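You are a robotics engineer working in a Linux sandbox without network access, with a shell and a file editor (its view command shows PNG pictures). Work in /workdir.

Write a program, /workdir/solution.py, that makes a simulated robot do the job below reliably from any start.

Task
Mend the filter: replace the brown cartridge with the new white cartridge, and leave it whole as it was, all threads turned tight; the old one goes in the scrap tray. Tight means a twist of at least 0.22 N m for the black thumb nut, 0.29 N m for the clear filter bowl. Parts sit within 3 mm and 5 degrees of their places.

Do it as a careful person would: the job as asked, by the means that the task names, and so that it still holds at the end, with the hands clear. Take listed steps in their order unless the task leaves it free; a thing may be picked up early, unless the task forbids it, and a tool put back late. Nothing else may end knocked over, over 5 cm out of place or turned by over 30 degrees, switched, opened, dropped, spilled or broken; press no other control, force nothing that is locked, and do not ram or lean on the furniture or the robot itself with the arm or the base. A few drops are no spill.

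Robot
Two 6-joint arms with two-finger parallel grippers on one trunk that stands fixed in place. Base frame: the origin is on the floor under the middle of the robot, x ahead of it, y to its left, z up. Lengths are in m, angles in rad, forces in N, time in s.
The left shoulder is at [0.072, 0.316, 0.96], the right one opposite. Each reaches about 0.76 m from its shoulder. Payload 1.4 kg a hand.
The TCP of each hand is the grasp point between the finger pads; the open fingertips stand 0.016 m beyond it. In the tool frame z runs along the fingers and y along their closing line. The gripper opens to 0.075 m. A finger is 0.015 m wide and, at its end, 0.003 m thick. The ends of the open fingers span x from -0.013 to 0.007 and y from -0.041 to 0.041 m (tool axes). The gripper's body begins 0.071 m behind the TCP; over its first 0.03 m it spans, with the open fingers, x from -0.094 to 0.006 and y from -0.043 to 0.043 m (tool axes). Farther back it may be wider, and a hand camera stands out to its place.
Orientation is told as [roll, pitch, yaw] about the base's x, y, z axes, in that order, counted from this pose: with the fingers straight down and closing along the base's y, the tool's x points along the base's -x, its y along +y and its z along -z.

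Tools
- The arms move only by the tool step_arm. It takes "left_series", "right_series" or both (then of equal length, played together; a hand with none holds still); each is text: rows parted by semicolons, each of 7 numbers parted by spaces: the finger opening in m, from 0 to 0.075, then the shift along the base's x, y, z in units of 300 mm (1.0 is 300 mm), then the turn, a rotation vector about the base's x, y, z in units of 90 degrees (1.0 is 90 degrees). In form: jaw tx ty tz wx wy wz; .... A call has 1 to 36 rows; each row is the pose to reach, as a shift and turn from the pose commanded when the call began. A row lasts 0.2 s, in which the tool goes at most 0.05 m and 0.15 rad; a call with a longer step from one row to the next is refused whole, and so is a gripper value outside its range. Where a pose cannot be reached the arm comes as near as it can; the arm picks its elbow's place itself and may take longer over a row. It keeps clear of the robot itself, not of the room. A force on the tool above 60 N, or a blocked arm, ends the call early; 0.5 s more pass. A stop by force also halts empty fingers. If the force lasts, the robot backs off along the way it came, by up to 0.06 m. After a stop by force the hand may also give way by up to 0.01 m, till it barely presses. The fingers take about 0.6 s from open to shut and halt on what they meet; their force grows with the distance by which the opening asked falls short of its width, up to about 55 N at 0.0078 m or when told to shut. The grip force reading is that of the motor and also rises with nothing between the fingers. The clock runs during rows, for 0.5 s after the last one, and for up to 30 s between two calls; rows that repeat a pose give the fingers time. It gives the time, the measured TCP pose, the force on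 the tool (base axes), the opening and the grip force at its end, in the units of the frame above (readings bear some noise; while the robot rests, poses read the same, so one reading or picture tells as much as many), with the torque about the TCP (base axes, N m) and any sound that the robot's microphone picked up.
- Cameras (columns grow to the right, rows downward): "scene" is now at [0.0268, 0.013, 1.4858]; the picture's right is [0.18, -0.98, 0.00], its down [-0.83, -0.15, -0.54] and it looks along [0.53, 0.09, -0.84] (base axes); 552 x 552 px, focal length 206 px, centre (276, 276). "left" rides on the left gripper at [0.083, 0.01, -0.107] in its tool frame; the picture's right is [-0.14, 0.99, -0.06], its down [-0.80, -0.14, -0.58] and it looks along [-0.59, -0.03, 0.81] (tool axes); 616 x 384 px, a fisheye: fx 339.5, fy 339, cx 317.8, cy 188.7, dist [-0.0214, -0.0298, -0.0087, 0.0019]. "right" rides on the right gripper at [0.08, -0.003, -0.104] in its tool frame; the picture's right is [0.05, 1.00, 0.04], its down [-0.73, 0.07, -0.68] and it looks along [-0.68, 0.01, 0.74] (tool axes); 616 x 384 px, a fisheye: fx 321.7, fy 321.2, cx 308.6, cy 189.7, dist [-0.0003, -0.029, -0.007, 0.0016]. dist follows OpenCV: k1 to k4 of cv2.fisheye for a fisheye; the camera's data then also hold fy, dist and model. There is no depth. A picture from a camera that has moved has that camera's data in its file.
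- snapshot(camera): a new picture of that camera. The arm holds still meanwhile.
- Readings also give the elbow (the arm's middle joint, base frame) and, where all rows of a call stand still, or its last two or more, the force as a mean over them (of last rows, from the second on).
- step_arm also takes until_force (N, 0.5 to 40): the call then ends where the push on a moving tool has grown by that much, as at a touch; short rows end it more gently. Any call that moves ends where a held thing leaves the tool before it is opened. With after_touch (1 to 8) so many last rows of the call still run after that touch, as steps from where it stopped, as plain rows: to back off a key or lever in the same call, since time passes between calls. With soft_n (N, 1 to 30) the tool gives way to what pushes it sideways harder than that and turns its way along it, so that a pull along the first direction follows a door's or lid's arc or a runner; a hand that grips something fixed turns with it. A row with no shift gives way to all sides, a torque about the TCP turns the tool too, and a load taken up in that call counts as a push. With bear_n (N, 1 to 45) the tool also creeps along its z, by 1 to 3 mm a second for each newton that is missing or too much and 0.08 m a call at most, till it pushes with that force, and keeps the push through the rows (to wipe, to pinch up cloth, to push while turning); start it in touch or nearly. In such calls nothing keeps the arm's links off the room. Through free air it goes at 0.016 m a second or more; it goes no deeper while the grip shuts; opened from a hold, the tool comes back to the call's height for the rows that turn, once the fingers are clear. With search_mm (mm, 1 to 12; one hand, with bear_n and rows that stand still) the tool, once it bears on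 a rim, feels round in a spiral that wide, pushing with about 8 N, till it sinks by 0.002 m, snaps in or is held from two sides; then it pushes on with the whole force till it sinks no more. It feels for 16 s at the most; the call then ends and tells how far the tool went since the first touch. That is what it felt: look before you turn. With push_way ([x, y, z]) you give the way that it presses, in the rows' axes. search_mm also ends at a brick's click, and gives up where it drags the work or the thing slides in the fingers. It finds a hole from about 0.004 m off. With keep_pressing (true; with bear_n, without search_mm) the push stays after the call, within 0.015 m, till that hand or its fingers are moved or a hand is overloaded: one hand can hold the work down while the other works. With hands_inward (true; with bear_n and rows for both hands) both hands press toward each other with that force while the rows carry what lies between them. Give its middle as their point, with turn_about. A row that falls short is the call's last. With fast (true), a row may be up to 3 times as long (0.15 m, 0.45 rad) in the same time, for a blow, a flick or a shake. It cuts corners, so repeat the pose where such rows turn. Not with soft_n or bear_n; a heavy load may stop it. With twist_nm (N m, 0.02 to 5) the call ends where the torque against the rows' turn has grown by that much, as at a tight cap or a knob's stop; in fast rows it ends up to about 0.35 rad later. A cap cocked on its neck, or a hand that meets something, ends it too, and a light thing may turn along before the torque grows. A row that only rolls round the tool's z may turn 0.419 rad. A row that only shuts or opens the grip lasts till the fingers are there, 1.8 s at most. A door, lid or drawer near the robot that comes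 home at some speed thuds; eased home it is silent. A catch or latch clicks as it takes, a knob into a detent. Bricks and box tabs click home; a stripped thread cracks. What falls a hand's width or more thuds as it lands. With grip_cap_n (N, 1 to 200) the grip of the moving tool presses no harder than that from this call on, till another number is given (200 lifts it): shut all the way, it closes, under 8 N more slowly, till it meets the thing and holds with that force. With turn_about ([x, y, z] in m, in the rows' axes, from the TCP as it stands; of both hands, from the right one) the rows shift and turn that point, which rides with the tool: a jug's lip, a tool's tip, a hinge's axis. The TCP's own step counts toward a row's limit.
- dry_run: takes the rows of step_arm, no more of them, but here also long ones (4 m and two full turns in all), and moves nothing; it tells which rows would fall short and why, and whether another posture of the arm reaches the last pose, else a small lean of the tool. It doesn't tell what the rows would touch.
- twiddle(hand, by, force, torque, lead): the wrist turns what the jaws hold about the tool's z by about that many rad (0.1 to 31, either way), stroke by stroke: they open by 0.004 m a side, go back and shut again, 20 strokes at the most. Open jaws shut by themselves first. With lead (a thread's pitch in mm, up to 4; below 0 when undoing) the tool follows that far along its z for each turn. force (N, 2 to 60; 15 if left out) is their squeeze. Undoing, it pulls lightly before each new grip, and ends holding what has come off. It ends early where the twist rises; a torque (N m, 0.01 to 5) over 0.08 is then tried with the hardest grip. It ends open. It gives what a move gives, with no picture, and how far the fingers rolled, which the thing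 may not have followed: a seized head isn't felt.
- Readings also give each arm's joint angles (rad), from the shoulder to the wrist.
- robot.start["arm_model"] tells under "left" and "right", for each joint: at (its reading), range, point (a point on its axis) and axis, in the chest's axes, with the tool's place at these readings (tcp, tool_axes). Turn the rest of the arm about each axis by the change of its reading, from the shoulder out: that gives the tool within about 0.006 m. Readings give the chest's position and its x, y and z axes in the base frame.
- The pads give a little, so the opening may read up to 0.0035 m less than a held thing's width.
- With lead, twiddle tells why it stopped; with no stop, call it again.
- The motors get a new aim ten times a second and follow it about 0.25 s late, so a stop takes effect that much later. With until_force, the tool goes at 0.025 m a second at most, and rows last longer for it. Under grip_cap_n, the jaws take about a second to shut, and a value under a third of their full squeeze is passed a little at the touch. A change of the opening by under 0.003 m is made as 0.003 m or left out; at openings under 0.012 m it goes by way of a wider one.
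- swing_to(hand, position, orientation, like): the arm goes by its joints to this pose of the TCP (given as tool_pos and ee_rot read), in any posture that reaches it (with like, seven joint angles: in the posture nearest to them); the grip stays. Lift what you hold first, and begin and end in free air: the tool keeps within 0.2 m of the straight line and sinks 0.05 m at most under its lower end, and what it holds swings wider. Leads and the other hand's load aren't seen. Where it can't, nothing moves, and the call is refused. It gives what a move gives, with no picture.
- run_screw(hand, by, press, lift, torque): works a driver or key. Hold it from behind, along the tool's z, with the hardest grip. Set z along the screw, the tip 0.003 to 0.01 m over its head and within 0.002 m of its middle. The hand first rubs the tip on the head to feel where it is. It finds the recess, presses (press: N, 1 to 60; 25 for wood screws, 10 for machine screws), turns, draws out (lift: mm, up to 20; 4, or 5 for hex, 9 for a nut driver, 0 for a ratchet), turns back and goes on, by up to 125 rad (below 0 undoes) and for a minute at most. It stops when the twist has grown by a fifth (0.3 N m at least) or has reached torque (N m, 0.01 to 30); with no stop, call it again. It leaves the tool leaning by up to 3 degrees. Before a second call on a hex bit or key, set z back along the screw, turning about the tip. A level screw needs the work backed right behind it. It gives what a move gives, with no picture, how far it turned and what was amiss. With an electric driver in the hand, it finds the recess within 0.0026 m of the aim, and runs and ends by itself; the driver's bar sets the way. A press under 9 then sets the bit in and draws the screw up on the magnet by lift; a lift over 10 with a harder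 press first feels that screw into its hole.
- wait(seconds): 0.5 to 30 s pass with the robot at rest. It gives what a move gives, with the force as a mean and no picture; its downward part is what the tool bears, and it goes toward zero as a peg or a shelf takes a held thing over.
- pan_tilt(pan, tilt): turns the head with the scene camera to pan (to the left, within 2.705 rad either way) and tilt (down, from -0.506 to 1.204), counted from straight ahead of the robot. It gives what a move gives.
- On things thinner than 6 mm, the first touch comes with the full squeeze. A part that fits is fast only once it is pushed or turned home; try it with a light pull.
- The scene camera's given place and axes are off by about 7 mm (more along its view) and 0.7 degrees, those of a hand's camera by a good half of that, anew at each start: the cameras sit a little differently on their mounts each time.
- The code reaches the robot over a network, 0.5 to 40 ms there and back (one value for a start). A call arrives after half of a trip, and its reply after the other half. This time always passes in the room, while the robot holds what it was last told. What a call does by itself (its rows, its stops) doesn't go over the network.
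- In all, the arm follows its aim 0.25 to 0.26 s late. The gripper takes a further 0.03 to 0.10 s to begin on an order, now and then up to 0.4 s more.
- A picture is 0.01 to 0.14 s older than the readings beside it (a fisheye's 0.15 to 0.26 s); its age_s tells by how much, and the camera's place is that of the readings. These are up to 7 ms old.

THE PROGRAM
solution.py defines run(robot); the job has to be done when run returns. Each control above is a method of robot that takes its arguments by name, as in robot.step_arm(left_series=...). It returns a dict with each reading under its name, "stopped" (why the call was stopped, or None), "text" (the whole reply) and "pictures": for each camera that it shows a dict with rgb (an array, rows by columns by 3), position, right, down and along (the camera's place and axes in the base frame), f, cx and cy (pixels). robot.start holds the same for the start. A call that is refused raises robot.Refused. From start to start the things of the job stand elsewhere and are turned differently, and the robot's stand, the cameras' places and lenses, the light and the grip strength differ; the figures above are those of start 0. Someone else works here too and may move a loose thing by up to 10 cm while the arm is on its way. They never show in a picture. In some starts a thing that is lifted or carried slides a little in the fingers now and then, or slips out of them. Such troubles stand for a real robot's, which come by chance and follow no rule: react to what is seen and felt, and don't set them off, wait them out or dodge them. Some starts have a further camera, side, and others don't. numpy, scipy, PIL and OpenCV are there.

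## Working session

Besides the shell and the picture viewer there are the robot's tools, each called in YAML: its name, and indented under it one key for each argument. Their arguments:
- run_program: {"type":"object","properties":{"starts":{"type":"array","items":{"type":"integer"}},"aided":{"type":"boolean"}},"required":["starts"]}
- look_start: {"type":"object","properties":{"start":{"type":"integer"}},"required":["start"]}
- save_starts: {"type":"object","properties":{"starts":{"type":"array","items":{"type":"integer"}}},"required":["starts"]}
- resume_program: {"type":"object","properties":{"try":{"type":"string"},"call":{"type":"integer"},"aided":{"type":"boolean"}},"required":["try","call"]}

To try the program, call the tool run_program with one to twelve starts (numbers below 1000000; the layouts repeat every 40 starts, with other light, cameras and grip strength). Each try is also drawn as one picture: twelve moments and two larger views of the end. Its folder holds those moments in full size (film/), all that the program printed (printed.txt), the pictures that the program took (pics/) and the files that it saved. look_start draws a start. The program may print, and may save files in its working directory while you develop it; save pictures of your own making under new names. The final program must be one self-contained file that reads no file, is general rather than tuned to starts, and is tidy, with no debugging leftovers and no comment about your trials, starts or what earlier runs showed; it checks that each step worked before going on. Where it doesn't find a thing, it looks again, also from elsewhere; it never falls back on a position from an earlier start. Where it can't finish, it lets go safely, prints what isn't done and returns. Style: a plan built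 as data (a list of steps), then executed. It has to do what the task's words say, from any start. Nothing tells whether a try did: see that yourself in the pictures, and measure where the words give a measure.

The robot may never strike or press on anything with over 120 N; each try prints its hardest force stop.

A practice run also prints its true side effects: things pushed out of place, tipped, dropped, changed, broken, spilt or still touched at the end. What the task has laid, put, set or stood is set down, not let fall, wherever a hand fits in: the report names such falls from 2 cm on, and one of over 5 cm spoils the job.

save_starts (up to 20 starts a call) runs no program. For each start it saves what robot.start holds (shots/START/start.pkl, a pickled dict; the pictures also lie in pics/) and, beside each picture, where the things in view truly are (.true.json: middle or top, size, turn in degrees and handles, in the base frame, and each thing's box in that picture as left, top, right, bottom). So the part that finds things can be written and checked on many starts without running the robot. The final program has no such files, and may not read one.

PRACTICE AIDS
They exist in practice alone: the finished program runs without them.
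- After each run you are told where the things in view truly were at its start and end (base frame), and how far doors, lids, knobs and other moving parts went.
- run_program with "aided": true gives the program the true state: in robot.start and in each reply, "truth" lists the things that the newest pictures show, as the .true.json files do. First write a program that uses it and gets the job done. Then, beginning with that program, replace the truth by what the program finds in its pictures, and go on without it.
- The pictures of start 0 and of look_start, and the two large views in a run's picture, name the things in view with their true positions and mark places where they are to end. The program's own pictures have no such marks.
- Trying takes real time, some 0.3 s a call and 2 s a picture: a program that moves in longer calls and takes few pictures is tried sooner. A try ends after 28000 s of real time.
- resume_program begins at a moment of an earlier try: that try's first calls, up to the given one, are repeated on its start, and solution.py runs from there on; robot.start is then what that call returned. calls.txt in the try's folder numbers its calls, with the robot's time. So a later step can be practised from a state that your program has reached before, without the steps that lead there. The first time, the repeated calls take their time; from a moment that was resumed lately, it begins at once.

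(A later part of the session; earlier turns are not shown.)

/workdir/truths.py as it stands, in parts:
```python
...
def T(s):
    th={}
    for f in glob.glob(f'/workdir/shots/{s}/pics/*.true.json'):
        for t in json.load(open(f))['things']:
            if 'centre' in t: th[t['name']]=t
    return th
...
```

```bash
cd /workdir && cat src/b_model.py src/c_belief.py src/d_sight.py
```

```text
# --------------------------------------------------------------------------
# Shapes of the parts (in m at nominal size, z from each part's foot)
# --------------------------------------------------------------------------

NOTHING, BRASS, BLUE, BLACK, BROWN, WHITE, GLASS = range(7)
ALONG_PORTS = frame(np.array([[0.0, 0, 1], [1, 0, 0], [0, 1, 0]]), [0, 0, 0.0165])

# A round or six-sided prism along the z of its own frame.
Solid = namedtuple("Solid", "colour radius low high bore sides frame", defaults=(0.0, 0, np.eye(4)))


def cartridge(colour):
    return [Solid(BLUE, 0.0192, 0.0, 0.004, 0.006), Solid(colour, 0.0188, 0.004, 0.0538),
            Solid(BLUE, 0.0192, 0.0538, 0.0578, 0.006)]


SHAPES = {
    "head": [Solid(BRASS, 0.0356, 0.0, 0.032), Solid(BRASS, 0.023, 0.032, 0.0443),
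             Solid(WHITE, 0.0045, 0.0443, 0.101), Solid(BRASS, 0.003, 0.101, 0.1137)],
    "ports": [Solid(BRASS, 0.017, 0.033, 0.049, 0, 6, ALONG_PORTS),
              Solid(BRASS, 0.017, -0.049, -0.033, 0, 6, ALONG_PORTS),
              Solid(BRASS, 0.0117, 0.049, 0.065, 0, 0, ALONG_PORTS),
              Solid(BRASS, 0.0117, -0.065, -0.049, 0, 0, ALONG_PORTS)],
    "old": cartridge(BROWN),
    "new": cartridge(WHITE),
    "nut": [Solid(BLACK, 0.0075, 0.0, 0.004), Solid(BLACK, 0.0133, 0.004, 0.0145, 0.003)],
    "bowl": [Solid(BLUE, 0.0284, 0.0, 0.015, 0.025), Solid(GLASS, 0.0274, 0.015, 0.093)],
}

# The outline of a finger as its hand's camera sees it (tool axes, y from the pad).
FINGER_BACK = np.array([[0.0055, 0.0029, 0.0165], [0.0058, 0.0075, -0.0109],
                        [0.0063, 0.0230, -0.0489], [0.0064, 0.0244, -0.0565]])
FINGER_PAD = np.array([[0.0055, 0.0, 0.0165], [-0.0055, 0.0, 0.0165],
                       [-0.0263, 0.0005, -0.0075], [-0.0491, 0.0023, -0.0325]])
FINGER_ROOT = np.array([[x, y, z] for x in (0.007, -0.1) for y in (0.0, 0.024) for z in (-0.05, -0.068)])
RAIL = np.array([[x, y, z] for x in (0.009, -0.1) for y in (-0.045, 0.0, 0.045) for z in (-0.056, -0.09)])

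Edges = namedtuple("Edges", "owner points tangents")


def line_samples(start, end, spacing):
    count = max(1, int(round(norm(end - start) / spacing)))
    steps = (np.arange(count)[:, None] + 0.5) / count
    return start + steps * (end - start), np.tile(unit(end - start), (count, 1))


def solid_edges(solid, eye, spacing):
    """Points and tangents on a solid's rims and on its outline as seen from eye."""
    pieces = []
    if solid.sides:
        angles = np.arange(solid.sides + 1) * 2 * np.pi / solid.sides
    else:
        eye = apply(inverse(solid.frame), eye)
        reach = norm(eye[:2])
        angles = heading(eye) + np.arccos(min(1.0, solid.radius / reach)) * np.array([-1, 1])
    corners = solid.radius * np.c_[np.cos(angles), np.sin(angles), 0 * angles]
    for corner in corners[:solid.sides or 2]:
        pieces.append(line_samples(corner + UP * solid.low, corner + UP * solid.high, spacing))
    for height in () if solid.colour == GLASS else (solid.low, solid.high):
        if solid.sides:
            pieces += [line_samples(a + UP * height, b + UP * height, spacing) for a, b in zip(corners, corners[1:])]
            continue
        for radius in filter(None, (solid.radius, solid.bore)):
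            around = np.linspace(0, 2 * np.pi, max(8, int(2 * np.pi * radius / spacing)), endpoint=False)
            ring = np.c_[np.cos(around), np.sin(around), 0 * around]
            pieces.append((ring * radius + UP * height, np.cross(UP, ring)))
    points, tangents = map(np.vstack, zip(*pieces))
    return apply(solid.frame, points), tangents @ solid.frame[:3, :3].T


def solid_hits(solid, eye, rays):
    """How far along each ray from eye the solid is met, inf where it is not."""
    eye, rays = apply(inverse(solid.frame), eye), rays @ solid.frame[:3, :3] + 1e-12
    nearest = np.full(len(rays), np.inf)
    angles = (np.arange(solid.sides) + 0.5) * 2 * np.pi / max(solid.sides, 1)
    normals = np.c_[np.cos(angles), np.sin(angles)]
    apothem = solid.radius * np.cos(np.pi / solid.sides) if solid.sides else solid.radius

    def width(at):
        return (at[:, :2] @ normals.T).max(1) if solid.sides else norm(at[:, :2])

    depths = [(height - eye[2]) / rays[:, 2] for height in (solid.low, solid.high)]
    depths += [(apothem - eye[:2] @ normal) / (rays[:, :2] @ normal) for normal in normals]
    if not solid.sides:
        a, b = (rays[:, :2] ** 2).sum(1), rays[:, :2] @ eye[:2]
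        for radius, side in ((solid.radius, -1), (solid.bore, 1)):
            square = b * b - a * (eye[:2] @ eye[:2] - radius ** 2)
            depths.append(np.where(square > 0, (side * np.sqrt(np.abs(square)) - b) / a, -1))
    for depth in depths:
        at = eye + rays * depth[:, None]
        across = width(at)
        on = ((depth > 0) & (across <= apothem + 1e-7) & (across >= solid.bore - 1e-7)
              & (at[:, 2] >= solid.low - 1e-7) & (at[:, 2] <= solid.high + 1e-7))
        nearest = np.where(on, np.minimum(nearest, depth), nearest)
    return nearest


def cast(placed, rays):
    """The depth and colour of what each ray meets; placed maps parts into the camera's axes."""
    depth, colour = np.full(len(rays), np.inf), np.full(len(rays), NOTHING)
    for name, pose in placed.items():
        back = np.linalg.inv(pose)
        for solid in SHAPES[name]:
            if solid.colour != GLASS:
                hit = solid_hits(solid, back[:3, 3], rays @ back[:3, :3].T)
                colour[hit < depth] = solid.colour
                depth = np.minimum(depth, hit)
    return depth, colour


def part_edges(placed, focal):
    """The parts' edges that no part hides, about three pixels apart."""
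    found = []
    for owner, (name, pose) in enumerate(placed.items()):
        eye = np.linalg.inv(pose)[:3, 3]
        for solid in SHAPES[name]:
            points, tangents = solid_edges(solid, eye, 3 * norm(eye) / focal)
            found.append((np.full(len(points), owner), points, tangents, apply(pose, points)))
    owner, points, tangents, seen = map(np.concatenate, zip(*found))
    visible = cast(placed, unit(seen))[0] > norm(seen) - 0.0012
    return Edges(owner[visible], points[visible], tangents[visible])


def finger_points(points, side, gap):
    return (points + [0, gap / 2, 0]) * [1, side, 1]


def finger_edges(gap):
    lines = [finger_points(outline, side, gap) for side in (1, -1)
             for outline in (FINGER_BACK, FINGER_PAD[1:], np.array([FINGER_BACK[0], FINGER_PAD[0]]))]
    pieces = [line_samples(a, b, 0.0015) for line in lines for a, b in zip(line, line[1:])]
    points, tangents = map(np.vstack, zip(*pieces))
    return Edges(np.zeros(len(points), int), points, tangents)


def hand_mask(picture, tool, gap, grow):
    """The pixels that a gripper covers; tool is its pose in the camera's axes."""
    mask = np.zeros(picture.rgb.shape[:2], np.uint8)
    tip = np.vstack([FINGER_BACK[:2], FINGER_PAD[:3], FINGER_BACK[1] * [1, 0, 1]])
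    wedge = np.vstack([FINGER_BACK[1:], FINGER_PAD[2:], FINGER_BACK[1:] * [1, 0, 1]])
    blocks = [finger_points(block, side, gap) for side in (1, -1) for block in (tip, wedge, FINGER_ROOT)]
    for block in blocks + [RAIL]:
        seen = apply(tool, (block[:, None] + block[None]).reshape(-1, 3) / 2)
        if seen[:, 2].min() > 0:
            cv2.fillConvexPoly(mask, cv2.convexHull(picture.pixels(seen).round().astype(np.int32)), 1)
    return cv2.dilate(mask, cv2.getStructuringElement(cv2.MORPH_ELLIPSE, (2 * grow + 1, 2 * grow + 1))) > 0


# --------------------------------------------------------------------------
# What is known of the arms and the parts: one Kalman filter over all of it
# --------------------------------------------------------------------------

# How a real arm may differ from its readings: a first guess and its spread.
ARM_ERRORS = {
    "zero": (0.0, [0.015, 0.02, 0.025, 0.04, 0.03, 0.04]),
    "sag": (0.0, [1e-6, 0.002, 0.003, 0.02, 0.02, 1e-6]),
    "backlash": ([0.002, 0.0, 0.0, 0.002, 0.002, 0.004], 0.002),
    "wrist": (0.0, [0.002] * 3 + [0.015] * 3),
    "mount": (0.0, [0.0025, 0.0025, 0.0055, 0.004, 0.004, 0.004]),
    "play": (0.0, [0.0015, 0.0015, 0.002, 0.003, 0.002, 0.003]),
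}

Posture = namedtuple("Posture", "joints sense gap")  # sense: the way that each joint last moved


def seat(six):
    """A part's pose from its shift, its lean about x and y, and its yaw."""
    return frame(turn([six[3], six[4], 0]) @ turn(UP * six[5]), six[:3])


def unseat(pose):
    axis = np.cross(UP, pose[:3, 2])
    lean = unit(axis) * np.arctan2(norm(axis), pose[2, 2])
    return np.r_[pose[:3, 3], lean[:2], heading(turn(-lean) @ pose[:3, 0])]


class Belief:
    """Each part hangs on a parent: the table, another part or a hand."""

    def __init__(self, chains):
        self.chains = chains
        self.postures, self.mounts, self.slots = {}, {}, {}
        self.parents = {name: "table" for name in SHAPES if name != "ports"}
        sizes = {"table": 1, "size": 1, **{name: 6 for name in self.parents},
                 **{(side, error): 6 for side in chains for error in ARM_ERRORS}}
        for (key, size), end in zip(sizes.items(), np.cumsum(list(sizes.values()))):
            self.slots[key] = np.arange(end - size, end)
        self.mean, self.cov = np.zeros(end), np.zeros((end, end))
        self.reset("table", 0.74, 0.01)
        self.reset("size", 1.0, 0.03)
        for side in chains:
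            for error, (mean, spread) in ARM_ERRORS.items():
                self.reset((side, error), mean, spread)

    def get(self, key, state=None):
        return (self.mean if state is None else state)[self.slots[key]]

    @property
    def table(self):
        return self.get("table")[0]

    @property
    def size(self):
        return self.get("size")[0]

    def reset(self, key, mean, spread, which=slice(None)):
        slot = self.slots[key][which]
        self.mean[slot] = mean
        self.cov[slot, :] = self.cov[:, slot] = 0
        self.cov[slot, slot] = np.square(spread)

    def loosen(self, key, spread):
        self.cov[self.slots[key], self.slots[key]] += np.square(spread)

    def put(self, name, parent, mean, spread):
        self.parents[name] = parent
        self.reset(name, mean, spread)

    def moved(self, side, posture):
        """Take new readings; the play that was seen at the last ones fades with the way."""
        if side in self.postures:
            way = np.abs(posture.joints - self.postures[side].joints)
            kept = np.exp(-0.01 - way / 0.6 - way.max() / 2)
            slot = self.slots[side, "play"]
            self.mean[slot] *= kept
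            self.cov[slot, :] *= kept[:, None]
            self.cov[:, slot] *= kept
            self.loosen((side, "play"), ARM_ERRORS["play"][1] * np.sqrt(1 - kept ** 2))
        self.postures[side] = posture

    def tool(self, side, state=None, joints=None, sense=None):
        """Where a tool truly is at its readings, or would be at others."""
        chain = self.chains[side]
        joints = self.postures[side].joints if joints is None else joints
        sense = self.postures[side].sense if sense is None else sense
        zero, sag, backlash, wrist, _, play = (self.get((side, error), state) for error in ARM_ERRORS)
        true = joints + zero + sag * chain.weight_torques(joints) - backlash * sense + play
        return chain.forward(true) @ nudge(wrist)

    def camera(self, side, state=None):
        return self.tool(side, state) @ self.mount(side, state)

    def mount(self, side, state=None):
        return self.mounts[side] @ nudge(self.get((side, "mount"), state))

    def pose(self, name, state=None):
        """The pose of a part, or of the frame that a parent gives to its parts."""
        if name == "table":
            return frame(EYE, UP * self.get("table", state))
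        if name in self.chains:
            return self.tool(name, state) @ frame(FINGERS_DOWN)
        name = "head" if name == "ports" else name
        parent, six = self.parents[name], self.get(name, state)
        if parent in self.parents:
            six[:3] *= self.get("size", state)
        return self.pose(parent, state) @ seat(six)

    def point(self, name, height=0.0):
        """The point on a part's axis at a nominal height over its foot."""
        return apply(self.pose(name), UP * height * self.size)

    def lineage(self, name):
        """The slots on which a pose depends."""
        if name in self.chains:
            return {(name, error) for error in ARM_ERRORS}
        name = "head" if name == "ports" else name
        return {"table"} if name == "table" else {name, "size"} | self.lineage(self.parents[name])

    def slope(self, function, keys, state):
        """A function's value and its derivative by the state."""
        value = function(state)
        slope = np.zeros(value.shape + state.shape)
        for index in np.concatenate([self.slots[key] for key in keys]):
            near = state.copy()
            near[index] += 1e-6
            slope[..., index] = (function(near) - value) / 1e-6
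        return value, slope

    def hang(self, name, parent):
        """Give a part a new parent, leaving it where it is."""
        def relative(state):
            return unseat(inverse(self.pose(parent, state)) @ self.pose(name, state))

        value, slope = self.slope(relative, self.lineage(name) | self.lineage(parent), self.mean)
        change = np.eye(len(self.mean))
        change[self.slots[name]] = slope
        self.mean[self.slots[name]], self.parents[name] = value, parent
        self.cov = change @ self.cov @ change.T

    def posterior(self, state, slopes, errors, weights):
        """Mean and covariance, given measurements that were linearised at state."""
        weighted = slopes.T * weights
        cov = np.linalg.solve(np.eye(len(state)) + self.cov @ weighted @ slopes, self.cov)
        return self.mean + cov @ weighted @ (errors + slopes @ (state - self.mean)), (cov + cov.T) / 2

    def measure(self, function, keys, measured, spread):
        value, slope = self.slope(function, keys, self.mean)
        weights = np.ones(len(value)) / np.square(spread)
        self.mean, self.cov = self.posterior(self.mean, slope, measured - value, weights)


# --------------------------------------------------------------------------
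# Fitting the shapes' edges to a hand camera's picture
# --------------------------------------------------------------------------

BLUENESS = np.array([-0.6, -0.4, 1.0], np.float32)
DARKNESS = np.array([-0.35, -0.45, -0.2], np.float32)
ANY, BLUER, DARKER = range(3)  # what changes across an edge, along its normal

Fit = namedtuple("Fit", "score mean cov count")


def edge_response(kind, across, along):
    """How much the tone's gradients across and along an edge look like its kind, 0 to 1."""
    if kind == ANY:
        strength = norm(across) - norm(along)
    else:
        channel = BLUENESS if kind == BLUER else DARKNESS
        strength = (2.5 if kind == BLUER else 1.5) * (across @ channel - np.abs(along @ channel))
    strength = np.maximum(strength, 0) ** 2
    return strength / (strength + 0.05 ** 2)


class Outline:
    """The edges that the camera should see, as a function of the belief's state."""

    def __init__(self, belief, picture, side, names, state):
        self.picture, self.state = picture, state
        gap = belief.postures[side].gap

        def placed(at):
            if not names:
                return inverse(belief.mount(side, at))[None]
            back, size = inverse(belief.camera(side, at)), frame(EYE * belief.get("size", at))
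            return np.array([back @ belief.pose(name, at) @ size for name in names])

        keys = belief.lineage(side).union(*map(belief.lineage, names)) if names else [(side, "mount")]
        poses, slopes = belief.slope(placed, keys, state)
        parts = dict(zip(names, poses))
        edges = part_edges(parts, picture.focal[0]) if names else finger_edges(gap)
        points = np.c_[edges.points, np.ones(len(edges.points))]
        seen = np.einsum("nij,nj->ni", poses[edges.owner, :3], points)
        tangents = np.einsum("nij,nj->ni", poses[edges.owner, :3, :3], edges.tangents)
        pixels = picture.pixels(seen)
        run = picture.pixels(seen + 1e-3 * tangents) - pixels
        normals = unit(run)[:, ::-1] * [1, -1]
        keep = picture.shows(pixels) & (seen[:, 2] > 0.02)
        ahead, behind = pixels + 1.5 * normals, pixels - 1.5 * normals
        if names:
            hidden = hand_mask(picture, inverse(belief.mount(side, state)), gap, 3)
            keep &= sample(hidden.astype(np.float32), pixels[None])[0] < 0.5
            ahead, behind = (cast(parts, picture.rays(at))[1] for at in (ahead, behind))
            blue = (ahead == BLUE) * 1 - (behind == BLUE)
            dark = np.isin(ahead, (BLACK, BROWN)) * 1 - np.isin(behind, (BLACK, BROWN))
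            worth = np.where(ahead == behind, 0.4, 1.0)
        else:
            hidden = hand_mask(picture, poses[0], gap, 0)
            inside = cv2.GaussianBlur(hidden.astype(np.float32), (0, 0), 2)
            dark = np.sign(sample(inside, ahead[None]) - sample(inside, behind[None]))[0]
            blue, worth, hidden = 0 * dark, np.abs(dark), hidden & False
        normals *= np.where(np.where(blue != 0, blue, dark) < 0, -1, 1)[:, None]
        worth = worth * np.minimum(1, norm(run) * norm(seen) / (1e-3 * picture.focal[0]))
        self.hidden, self.owner = hidden, edges.owner[keep]
        self.kinds = np.where(blue != 0, BLUER, np.where(dark != 0, DARKER, ANY))[keep]
        self.seen, self.normals, self.worth = seen[keep], normals[keep], worth[keep]
        self.motion = np.einsum("nijs,nj->nis", slopes[self.owner, :3], points[keep])
        lens = np.stack([picture.pixels(self.seen + 1e-5 * axis) - pixels[keep] for axis in EYE], -1) / 1e-5
        self.flow = lens @ self.motion

    def pixels(self, state):
        return self.picture.pixels(self.seen + self.motion @ (state - self.state))

    def shifts(self, reach, count):
        """The best few shifts of the whole outline over the picture."""
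        pixels = self.pixels(self.state).round().astype(int)
        low, high = np.maximum(pixels.min(0) - reach, 0), pixels.max(0) + reach + 1
        window = np.s_[low[1]:high[1], low[0]:high[0]]
        down, right = np.gradient(cv2.GaussianBlur(self.picture.tone[window], (0, 0), 0.8), axis=(0, 1))
        octants = np.round(heading(self.normals.T) * 8 / np.pi).astype(int) % np.where(self.kinds == ANY, 8, 16)
        total = np.zeros((2 * reach + 1, 2 * reach + 1), np.float32)
        for kind, octant in set(zip(self.kinds, octants)):
            cos, sin = np.float32([np.cos(octant * np.pi / 8), np.sin(octant * np.pi / 8)])
            response = edge_response(kind, cos * right + sin * down, cos * down - sin * right)
            response[self.hidden[window]] = 0.15
            response = np.pad(cv2.dilate(response, np.ones((3, 3))), reach, constant_values=0.15)
            for i in np.flatnonzero((self.kinds == kind) & (octants == octant)):
                x, y = pixels[i] - low
                total += response[y:y + 2 * reach + 1, x:x + 2 * reach + 1] * self.worth[i] * (1 + (kind != ANY))
        total = cv2.GaussianBlur(total, (0, 0), 1.0)
        peaks = np.argwhere(total == cv2.dilate(total, np.ones((9, 9))))
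        return peaks[np.argsort(-total[tuple(peaks.T)])[:count], ::-1] - reach

    def match(self, state, slack):
        """How far each edge lies from the picture's, in pixels, and how well that one suits it."""
        steps = np.arange(-2.5 * slack - 2, 2.5 * slack + 2.1, 0.5)
        lines = self.pixels(state)[:, None] + steps[:, None] * self.normals[:, None]
        aside = (self.normals[:, ::-1] * [1, -1])[:, None]
        before, middle, after = (sample(self.picture.tone, lines + k * aside) for k in (-1, 0, 1))
        tone = (before + middle + after) / 3
        across, along = 2 * np.gradient(tone, axis=1), (after - before) / 2
        suits = np.zeros(across.shape[:2])
        for kind in (ANY, BLUER, DARKER):
            suits[self.kinds == kind] = edge_response(kind, across[self.kinds == kind], along[self.kinds == kind])
        contrast = cv2.GaussianBlur(norm(across * np.exp(tone)), (5, 1), 1.0)
        rise, fall = contrast[:, 1:-1] - contrast[:, :-2], contrast[:, 1:-1] - contrast[:, 2:]
        appeal = suits[:, 1:-1] * contrast[:, 1:-1] ** 0.3 * ((rise >= 0) & (fall > 0))
        rows, best = np.arange(len(appeal)), (appeal * np.exp(-0.5 * (steps[1:-1] / (1.5 * slack)) ** 2)).argmax(1)
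        rise, fall = rise[rows, best], fall[rows, best]
        errors = steps[best + 1] + 0.25 * np.clip((rise - fall) / (rise + fall + 1e-9), -1, 1)
        return errors, suits[rows, best + 1] * (appeal[rows, best] > 0)

    def refine(self, belief, state, slacks):
        slopes = np.einsum("ni,nis->ns", self.normals, self.flow)
        for slack in slacks:
            errors, suits = self.match(state, slack)
            trust = self.worth * suits / (1 + (errors / slack) ** 2) ** 2
            state, cov = belief.posterior(state, slopes, errors, trust / max(slack, 1.5) ** 2)
        score = (self.worth * suits * np.exp(-0.5 * errors ** 2)).sum() / self.worth.sum()
        return Fit(score, state, cov, self.worth.sum())


def fit_outline(belief, picture, side, names, tries=3):
    """The belief that explains the picture best; without names, the fingers are fitted."""
    outline = Outline(belief, picture, side, names, belief.mean)
    best = Fit(0.0, belief.mean, belief.cov, outline.worth.sum())
    if best.count < 10:
        return best
    flow = outline.flow.mean(0)
    doubt = np.sqrt(np.linalg.eigvalsh(flow @ belief.cov @ flow.T).max())
    for shift in outline.shifts(int(np.clip(4 * doubt, 5, 220)), tries):
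        state = belief.posterior(belief.mean, flow, shift, np.ones(2))[0]
        for slacks in ((3, 3, 2, 2, 1.5), (1.5, 1, 1, 0.8, 0.8)):
            near = Outline(belief, picture, side, names, state)
            if near.worth.sum() < max(10, 0.4 * outline.worth.sum()):
                break
            fit = near.refine(belief, state, slacks)
            state = fit.mean
        else:
            best = max(best, fit, key=lambda each: each.score)
    return best
```

```bash
cd /workdir && cat lib0.py dev.py t1.py mont.py truths.py top.py geo.py
```

```text
import numpy as np, cv2, pickle
from scipy.spatial.transform import Rotation as Rot
np.set_printoptions(precision=4,suppress=True,linewidth=160)
R0=np.diag([-1.,1,-1])
def rpy2R(r): return Rot.from_euler('xyz',r).as_matrix()@R0
def R2rpy(R): return Rot.from_matrix(R@R0.T).as_euler('xyz')
def rv(v): return Rot.from_rotvec(v).as_matrix()
def lg(R): return Rot.from_matrix(R).as_rotvec()
def ori(yaw,pitch=0.): return rv([0,0,yaw])@rv([0,-pitch,0])@R0
class Kin:
    def __init__(s,st,side):
        m=st['arm_model'][side]; s.c=np.array(st['chest position'])
        k=[0,1,3,4,5,6]
        s.at=np.array(m['at'])[k]; s.rng=np.array(m['range'])[k]; s.pt=np.array(m['point'])[k]+s.c
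        s.ax=np.array(m['axis'])[k]; s.ax/=np.linalg.norm(s.ax,axis=1)[:,None]
        s.tcp=np.array(m['tcp'])+s.c; s.R=Rot.from_matrix(np.array(m['tool_axes']).T).as_matrix()
    def fk(s,q,full=False):
        R=np.eye(3);t=np.zeros(3);P=[];A=[]
        for i in range(6):
            P.append(R@s.pt[i]+t);A.append(R@s.ax[i])
            Ri=rv(s.ax[i]*(q[i]-s.at[i])); t=t+R@(s.pt[i]-Ri@s.pt[i]); R=R@Ri
        if full: return R@s.tcp+t,R@s.R,np.array(P),np.array(A)
        return R@s.tcp+t,R@s.R
    def ik(s,p,R,q=None):
        q=s.at.copy() if q is None else np.array(q)
        for i in range(60):
            p1,R1,P,A=s.fk(q,True); e=np.r_[p-p1,0.3*lg(R@R1.T)]
            if np.linalg.norm(e)<1e-5: break
            J=np.vstack([np.cross(A,p1-P).T,0.3*A.T]); d=np.linalg.solve(J.T@J+1e-5*np.eye(6),J.T@e)
            q=np.clip(q+d*min(1,0.4/np.abs(d).max()),s.rng[:,0],s.rng[:,1])
        return q,np.linalg.norm(e)
class Arm:
    def __init__(s,robot,side):
        s.r=robot;s.side=side;s.last=robot.start
        s.kin=Kin(robot.start,side) if 'arm_model' in robot.start else None
        s.cp,s.cR=s.pose(); s.jaw=min(0.075,s.last[side+'_finger_gap'])
    def pose(s): return np.array(s.last[s.side+'_tool_pos']),rpy2R(s.last[s.side+'_ee_rot'])
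    def q(s): return np.array(s.last[s.side+'_joint angles'])[[0,1,3,4,5,6]]
    def rows(s,L,**kw):
        txt=';'.join(' '.join('%.5f'%v for v in [j,*((p-s.cp)/0.3),*(lg(R@s.cR.T)/(np.pi/2))]) for j,p,R in L)
        s.last=s.r.step_arm(**{s.side+'_series':txt},**kw)
        s.jaw,s.cp,s.cR=L[-1]
        return s.last
    def go(s,p=None,R=None,jaw=None,v=0.04,w=0.13,hold=0,**kw):
        p=s.cp if p is None else np.array(p,float);R=s.cR if R is None else R; jaw=s.jaw if jaw is None else jaw
        d=lg(R@s.cR.T); n=int(max(1,np.ceil(np.linalg.norm(p-s.cp)/v),np.ceil(np.linalg.norm(d)/w)))
        L=[(jaw,s.cp+(p-s.cp)*k/n,rv(d*k/n)@s.cR) for k in range(1,n+1)]+[(jaw,p,R)]*hold
        for i in range(0,len(L),36): r=s.rows(L[i:i+36],**kw)
        return r
    def show(s,tag=''):
        l=s.last;S=s.side
        print(tag,'t',l['t'],'cmd',s.cp,R2rpy(s.cR),'pos',l[S+'_tool_pos'],l[S+'_ee_rot'],'F',l[S+'_contact_force'],'T',l[S+'_torque'],'gap',l[S+'_finger_gap'],l[S+'_gripper_force'],'stop',l['stopped'])
def thing(r,name):
    for t in r['truth'] if isinstance(r['truth'],list) else r['truth']['things']:
        if t['name']==name and 'centre' in t: return t
def camR(c): return Rot.from_matrix(np.array([c['right'],c['down'],c['along']]).T).as_matrix()
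def projc(c,X):
    X=np.atleast_2d(X)
    if c.get('model')!='fisheye': return np.c_[c['cx']+c['f']*X[:,0]/X[:,2],c['cy']+c['f']*X[:,1]/X[:,2]]
    r=np.hypot(X[:,0],X[:,1])+1e-12; th=np.arctan2(r,X[:,2]); k=c['dist']
    td=th*(1+k[0]*th**2+k[1]*th**4+k[2]*th**6+k[3]*th**8)
    return np.c_[c['cx']+c['f']*td*X[:,0]/r,c['cy']+c['fy']*td*X[:,1]/r]
def proj(c,P): return projc(c,(np.atleast_2d(P)-np.array(c['position']))@camR(c))
def circ(c,r,n=60):
    a=np.linspace(0,2*np.pi,n,endpoint=False); return np.array(c)+r*np.c_[np.cos(a),np.sin(a),0*a]
class Log:
    def __init__(s,r): s.r=r; s.start=r.start; s.Refused=r.Refused; s.f=open('log.pkl','wb'); s.put('start',{},r.start)
    def put(s,n,kw,r):
        d=dict(r); d['pictures']={k:{a:b for a,b in v.items() if a!='rgb'} for k,v in r.get('pictures',{}).items()}
        pickle.dump((n,kw,d),s.f); s.f.flush()
    def note(s,**kw): pickle.dump(('note',kw,{}),s.f); s.f.flush()
    def __getattr__(s,n):
        def f(**kw):
            r=getattr(s.r,n)(**kw); s.put(n,kw,r); return r
        return f
def load(run):
    L=[];f=open(run+'/log.pkl','rb')
    while True:
        try: L.append(pickle.load(f))
        except EOFError: return L
def tr(r,tag=''):
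    print(tag,'|'.join(f"{t['name'].split()[-1] if 'cart' not in t['name'] else t['name'][:5]} {t['centre']} y{t['yaw']:.0f} t{t['tilt']}" for t in r['truth'] if t['name'] in('brass filter head','black thumb nut','clear filter bowl','brown cartridge','white cartridge')))
def unproj(c,uv):
    uv=np.atleast_2d(np.array(uv,float))
    x=(uv[:,0]-c['cx'])/c['f']; y=(uv[:,1]-c['cy'])/c.get('fy',c['f'])
    if c.get('model')!='fisheye':
        d=np.c_[x,y,np.ones_like(x)]; return d/np.linalg.norm(d,axis=1)[:,None]
    td=np.hypot(x,y)+1e-12; th=td.copy(); k=c['dist']
    for i in range(12): th=td/(1+k[0]*th**2+k[1]*th**4+k[2]*th**6+k[3]*th**8)
    return np.c_[np.sin(th)*x/td,np.sin(th)*y/td,np.cos(th)]
import pickle,glob,json,sys,time,os
for _f in sorted(glob.glob('/workdir/src/[a-y]_*.py')): exec(compile(open(_f).read(),_f,'exec'))
from lib0 import load,rpy2R
from mont import mont,plot
from truths import T as TRUE
np.set_printoptions(precision=4,suppress=True,linewidth=170)
def draw(belief,P,side,names,state=None,k=3,half=None):
    o=Outline(belief,P,side,names,belief.mean if state is None else state);u=o.pixels(o.state)
    im=cv2.resize((255*(P.rgb[...,::-1]/255)**.75).astype('uint8'),None,fx=k,fy=k,interpolation=cv2.INTER_CUBIC)
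    for p,kd in zip(u,o.kinds): cv2.circle(im,(int(p[0]*k+k/2),int(p[1]*k+k/2)),1,[(0,255,0),(0,255,255),(0,0,255)][kd],-1)
    if half:
        c=((u.min(0)+u.max(0))/2*k).astype(int) if len(u) else np.array([308*k,192*k]); im=np.pad(im,((half*k,)*2,(half*k,)*2,(0,0)))[c[1]:c[1]+2*half*k,c[0]:c[0]+2*half*k]
    return im
from dev import *
run=sys.argv[1];s=int(run.split('start')[1])
L=load(run);st=L[0][2];B=Belief({k:Chain(st,k) for k in('left','right')});h=TRUE(s%40)['brass filter head']
B.mounts['left']=inverse(frame(rpy2R(st['left_ee_rot']),st['left_tool_pos']))@Picture(dict(st['pictures']['left'],rgb=np.zeros((4,4,3)))).pose
B.put('head','table',[*h['centre'][:2],0,0,0,np.radians(h['yaw'])],[.01,.01,0,0,0,.1])
B.put('old','head',[0,0,.0443,0,0,0],[.0005,.0005,0,0,0,0]);B.put('nut','head',[0,0,.103,0,0,0],[0,0,.001,0,0,0]);B.put('bowl','head',[0,0,.0338,0,0,0],[0,0,.001,0,0,0])
f=sorted(glob.glob(run+'/pics/*left.png'))[1:];k=0;ims=[];N=['head','ports','old','nut','bowl']
from lib0 import Kin
K=Kin(st,'left')
for i,(n,kw,r) in enumerate(L):
    if n=='note':
        q=np.array(L[i-1][2]['left_joint angles'])[JOINTS];qc=K.ik(kw['cp'],kw['cR'],q)[0]
        B.moved('left',Posture(q,np.sign(qc-q),.075));P=Picture(dict(L[i+1][2]['pictures']['left'],rgb=cv2.imread(f[k])[...,::-1]));t=time.time()
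        if k<2: ft=fit_outline(B,P,'left',[]);B.mean,B.cov=ft.mean,ft.cov;print('fingers',ft.score,B.get(('left','mount')))
        rel=lambda:apply(inverse(B.tool('left')),B.point('head',.11))
        r0=rel();ft=fit_outline(B,P,'left',N);B.mean,B.cov=ft.mean,ft.cov
        if k<10 or k%5==0:print(k,'%.2f %d %.1fs'%(ft.score,ft.count,time.time()-t),(rel()-r0)*1000,B.get('head')[[0,1,5]],'%.4f %.3f'%(B.table,B.size))
        ims.append(draw(B,P,'left',N,half=80));k+=1
print(h)
for e in ARM_ERRORS: print(e,B.get(('left',e)),np.sqrt(np.diag(B.cov))[B.slots['left',e]])
mont(ims[:3]+ims[-5:],'v/a.png',4)
import sys,cv2,numpy as np
def mont(files,out,cols=3,scale=1.0,crop=None,labels=None):
    ims=[]
    for i,f in enumerate(files):
        im=cv2.imread(f) if isinstance(f,str) else f
        if crop: im=im[crop[1]:crop[3],crop[0]:crop[2]]
        if scale!=1: im=cv2.resize(im,None,fx=scale,fy=scale,interpolation=cv2.INTER_CUBIC if scale>1 else cv2.INTER_AREA)
        im=im.copy()
        lab=labels[i] if labels else (f.split('/')[-1] if isinstance(f,str) else str(i))
        cv2.putText(im,str(lab),(3,14),0,0.45,(0,255,255),1)
        ims.append(im)
    h=max(i.shape[0] for i in ims); w=max(i.shape[1] for i in ims)
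    rows=(len(ims)+cols-1)//cols
    M=np.zeros((rows*h,cols*w,3),np.uint8)
    for k,im in enumerate(ims):
        M[(k//cols)*h:(k//cols)*h+im.shape[0],(k%cols)*w:(k%cols)*w+im.shape[1]]=im
    cv2.imwrite(out,M)
if __name__=='__main__':
    mont(sys.argv[4:],sys.argv[1],int(sys.argv[2]),float(sys.argv[3]))
def plot(x,y,c=None,w=300,h=200,line=False):
    im=np.full((h,w,3),255,np.uint8); x=np.array(x,float);y=np.array(y,float)
    fx=lambda v:int(30+(w-40)*(v-x.min())/(np.ptp(x)+1e-12)); fy=lambda v:int(h-20-(h-40)*(v-y.min())/(np.ptp(y)+1e-12))
    col=[(255,0,0),(0,0,255),(0,150,0),(0,0,0),(200,0,200),(0,160,220)]
    for i in range(len(x)):
        cv2.circle(im,(fx(x[i]),fy(y[i])),2,col[0 if c is None else int(c[i])%6],-1)
        if line and i: cv2.line(im,(fx(x[i-1]),fy(y[i-1])),(fx(x[i]),fy(y[i])),(150,150,150))
    for t,p in [(y.max(),(0,28)),(y.min(),(0,h-22)),(x.min(),(25,h-4)),(x.max(),(w-50,h-4))]: cv2.putText(im,'%.4g'%t,p,0,0.35,(0,0,0))
    cv2.rectangle(im,(0,0),(w-1,h-1),(0,0,0)); return im
import json,glob,numpy as np
def T(s):
    th={}
    for f in glob.glob(f'/workdir/shots/{s}/pics/*.true.json'):
        for t in json.load(open(f))['things']:
            if 'centre' in t: th[t['name']]=t
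    return th
if __name__=='__main__':
    R=[]
    for s in range(40):
        t=T(s);h=t['brass filter head'];b=t['clear filter bowl'];n=t['black thumb nut'];c=t['brown cartridge'];z=h['foot_top_z'][0]
        k=(h['size'][0]/.13+h['size'][2]/.1137)/2
        w=t.get('white cartridge')
        R.append([k,z,*(np.r_[h['size'],b['size'][1:],n['size'][1:],c['size'][1:],c['foot_top_z'][0]-z,b['centre'][2]-z,n['centre'][2]-z]/k*1000),(b['yaw']-h['yaw'])%360,(n['yaw']-h['yaw'])%360,1000*(w['foot_top_z'][0]-z) if w else 9])
    R=np.array(R);np.set_printoptions(precision=3,suppress=True,linewidth=170)
    print(R.mean(0));print(R.min(0));print(R.max(0))
    print([(int(a),round(float(b),1)) for a,b in sorted(zip(R[:,14],R[:,12]))]);print([(int(a),round(float(b),1)) for a,b in sorted(zip(R[:,15],R[:,13]))])
from mont import *
from lib0 import *
import json,glob
def topview(c,im,z,res=0.004):
    y,x=np.meshgrid(np.arange(0.9,-0.9,-res),np.arange(0.95,-0.1,-res))
    m=proj(c,np.c_[x.ravel(),y.ravel(),z+0*x.ravel()]).astype('float32').reshape(*x.shape,2)
    o=cv2.remap(im,m[...,0],m[...,1],cv2.INTER_LINEAR)
    px=lambda p:(int((0.9-p[1])/res),int((0.95-p[0])/res))
    cv2.circle(o,px((.06,.3)),int(.48/res),(0,255,0));cv2.circle(o,px((.06,-.3)),int(.65/res),(255,0,0))
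    return o,px
if __name__=='__main__':
    ims=[];S=[0,1,2,5,7,11,13,19,21,25,26,27,28,31,32,36,37,38,39,14]
    for s in S:
        th={}
        for f in glob.glob(f'shots/{s}/pics/*.true.json'):
            for t in json.load(open(f))['things']:
                if 'centre' in t: th[t['name']]=t
        c=json.load(open(f'shots/{s}/pics/000_scene.json'))
        o,px=topview(c,cv2.imread(f'shots/{s}/pics/000_scene.png'),th['brass filter head']['foot_top_z'][0])
        for n in ['brass filter head','white cartridge','scrap tray']:
            if n in th: cv2.circle(o,px(th[n]['centre']),4,(255,0,255),-1)
        ims.append(o)
    mont(ims,'v/a.png',4,labels=S)
from lib0 import *
from scipy.spatial import cKDTree
def grid(a,b,d=0.005):
    return np.stack(np.meshgrid(*[np.linspace(a[i],b[i],max(2,int(abs(b[i]-a[i])/d)+1)) for i in range(3)]),-1).reshape(-1,3)
def hand(g):
    P=[]
    for s,back in((1,-0.08),(-1,-0.105)):
        for z in np.arange(0.016,-0.069,-0.004):
            x0=max(back,np.interp(-z,[-.016,.033,.042,.05],[-.006,-.055,-.075,-.105])); t=np.interp(-z,[-.016,.012,.05],[.003,.008,.025])
            P.append(grid([x0,s*g,z],[.007,s*(g+t),z]))
    P.append(grid([-.094,-.043,-.071],[.006,.043,-.09])); P.append(grid([-.094,-.015,-.09],[-.07,.015,-.11]))
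    for z in np.arange(-.09,-.2,-.008): P.append(circ([-.044,0,z],.029,24))
    P.append(grid([-.015,-.004,-.12],[.08,.004,-.128]))
    P.append(grid([-.013]*3,[.013]*3)@rv([0,-0.7,0]).T+[.09,0,-.115])
    return np.unique(np.vstack(P).round(4),axis=0)
def cyl(a,b,r):
    d=(b-a);L=np.linalg.norm(d);d/=L;u=np.cross(d,[.3,.5,.8]);u/=np.linalg.norm(u);v=np.cross(d,u);an=np.linspace(0,6.28,24)
    return np.vstack([a+d*t+r*(np.outer(np.cos(an),u)+np.outer(np.sin(an),v)) for t in np.linspace(0,L,int(L/.008)+2)])
def wrist(K,q):
    p,R,P,A=K.fk(q,True); c=p+R@[-.044,0,-.166]; o=P[4]-c;o/=np.linalg.norm(o)
    return np.vstack([cyl(c+o*.035,c+o*.105,.034),cyl(P[3],P[2],.032)])
if __name__=='__main__':
    st=pickle.load(open('shots/0/start.pkl','rb'));KL=Kin(st,'left');KR=Kin(st,'right')
    c=np.array([0.43,0.24,0.74]); HL=hand(0.034)
    yaws=np.radians(np.arange(-120,121,15)); TL=[]
    for y in yaws:
        p=c+[0,0,.118];q,e=KL.ik(p,ori(y)); TL.append(cKDTree(np.vstack([p+HL@ori(y).T,wrist(KL,q)])) if e<1e-4 else None)
    out=[]
    for kind,phi,r,g in [('hex',30,.042,.015),('nip',35,.057,.012),('nip',45,.057,.012)]:
      HR=hand(g)
      for mode,psis in (('S',[10,20,25,30]),('D',[30,40,50])):
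       for psi in psis:
        best={}
        for sg in (1,-1):
          for az in range(-180,180,15):
            u=rv([0,0,np.radians(az)])[:,0]; w=rv(u*np.radians(phi*sg))@[0,0,1]; a=np.radians(psi)
            z=-(w*np.cos(a)+u*np.sin(a)); x=(u*np.cos(a)-w*np.sin(a))*(1 if mode=='D' else -1); R=np.array([x,np.cross(z,x),z]).T
            p=c+[0,0,.0165]+u*r-R@[-.002,0,.009]
            q,e=KR.ik(p,R,[.9,1.2,1.2,.5,1.57,0])
            if e>1e-4: continue
            X=p+HR@R.T; low=(X[HR[:,2]<-.02][:,2].min()-c[2]); X=np.vstack([X,wrist(KR,q)])
            col=np.hypot(*(X[X[:,2]>c[2]+.04]-c)[:,:2].T).min()-.029
            d=np.array([t.query(X[::2],distance_upper_bound=.08)[0].min() if t else 0 for t in TL]); win=[min(d[i:i+5]) for i in range(len(d)-4)]
            i=np.argmax(win); best.setdefault(sg,[]).append((round(win[i],3),az,int(np.degrees(yaws[i+2])),round(q[2],2),round(low,3),round(col,3)))
        for sg in best: print(kind,phi,mode,psi,sg,'low,col',*best[sg][0][4:],[(float(b[0]),b[1],b[2],float(b[3])) for b in sorted(best[sg],reverse=True)[:4]],len(best[sg]))
```

View /workdir/start0/pics/000_scene.png

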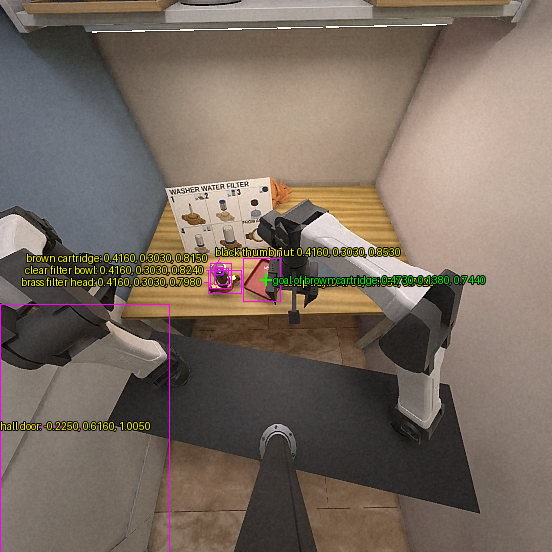

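```bash
cd /workdir && python top.py && cat e1.py && ls runs runs/012* && python -c "
from truths import T
for k,v in T(0).items(): print(k,v)"
```

```text
import sys
def run(robot):
    sys.stdout=open('out.txt','w')
    robot=Log(robot)
    L=Arm(robot,'left');Rr=Arm(robot,'right')
    h=thing(robot.start,'brass filter head');c=np.array(h['centre']);c[2]=h['foot_top_z'][0]
    L.go([.25,.45,1.0])
    for a,d,z,p in [(0.75,0.05,0.045,0.95),(0.75,0.05,0.07,0.95),(0.3,0.07,0.045,0.95),(0.3,0.07,0.1,0.95)]:
        Rr.go(c+[-d*np.cos(a),-d*np.sin(a),z+0.03],ori(a,p))
        Rr.go(c+[-d*np.cos(a),-d*np.sin(a),z],ori(a,p),hold=3);Rr.show();robot.snapshot(camera='right')
    sys.stdout.flush()
runs:
003_start0
004_start0
005_start0
006_start0
006_start3
007_start3
008_start0
009_start0
009_start11
009_start12
009_start15
009_start29
009_start3
009_start30
009_start33
010_start0
011_start0
012_start29

runs/012_start29:
calls.txt
film
film.png
log.pkl
out.txt
pics
printed.txt
solution.py
brass filter head {'name': 'brass filter head', 'centre': [0.416, 0.303, 0.798], 'size': [0.133, 0.073, 0.116], 'yaw': -51.0, 'tilt': 0, 'foot_top_z': [0.74, 0.856], 'box': [150, 228, 173, 255]}
white cartridge {'name': 'white cartridge', 'centre': [0.545, -0.204, 0.779], 'size': [0.039, 0.039, 0.059], 'yaw': 4.0, 'tilt': 0, 'foot_top_z': [0.749, 0.808], 'box': [28, 295, 57, 332]}
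black thumb nut {'name': 'black thumb nut', 'centre': [0.416, 0.303, 0.853], 'size': [0.028, 0.028, 0.015], 'yaw': 0.0, 'tilt': 0, 'foot_top_z': [0.846, 0.861]}
clear filter bowl {'name': 'clear filter bowl', 'centre': [0.416, 0.303, 0.824], 'size': [0.058, 0.058, 0.101], 'yaw': -51.0, 'tilt': 0, 'foot_top_z': [0.774, 0.874]}
brown cartridge {'name': 'brown cartridge', 'centre': [0.416, 0.303, 0.815], 'size': [0.039, 0.039, 0.059], 'yaw': -51.0, 'tilt': 0, 'foot_top_z': [0.785, 0.845]}
scrap tray {'name': 'scrap tray', 'centre': [0.473, 0.138, 0.752], 'size': [0.14, 0.167, 0.023], 'yaw': 73.0, 'tilt': 0, 'foot_top_z': [0.74, 0.763], 'box': [72, 243, 151, 315]}
hall door {'name': 'hall door', 'centre': [-0.225, 0.616, 1.005], 'handles': [[0.133, 0.62, 0.98], [0.108, 0.749, 0.98]], 'moves': 'turns', 'axis': [0.0, 0.0, -1.0], 'pivot': [-0.622, 0.516, 0.0], 'now': 0.0, 'shut_open': [0.0, 100.0], 'box': [198, -157, 662, 324]}
```

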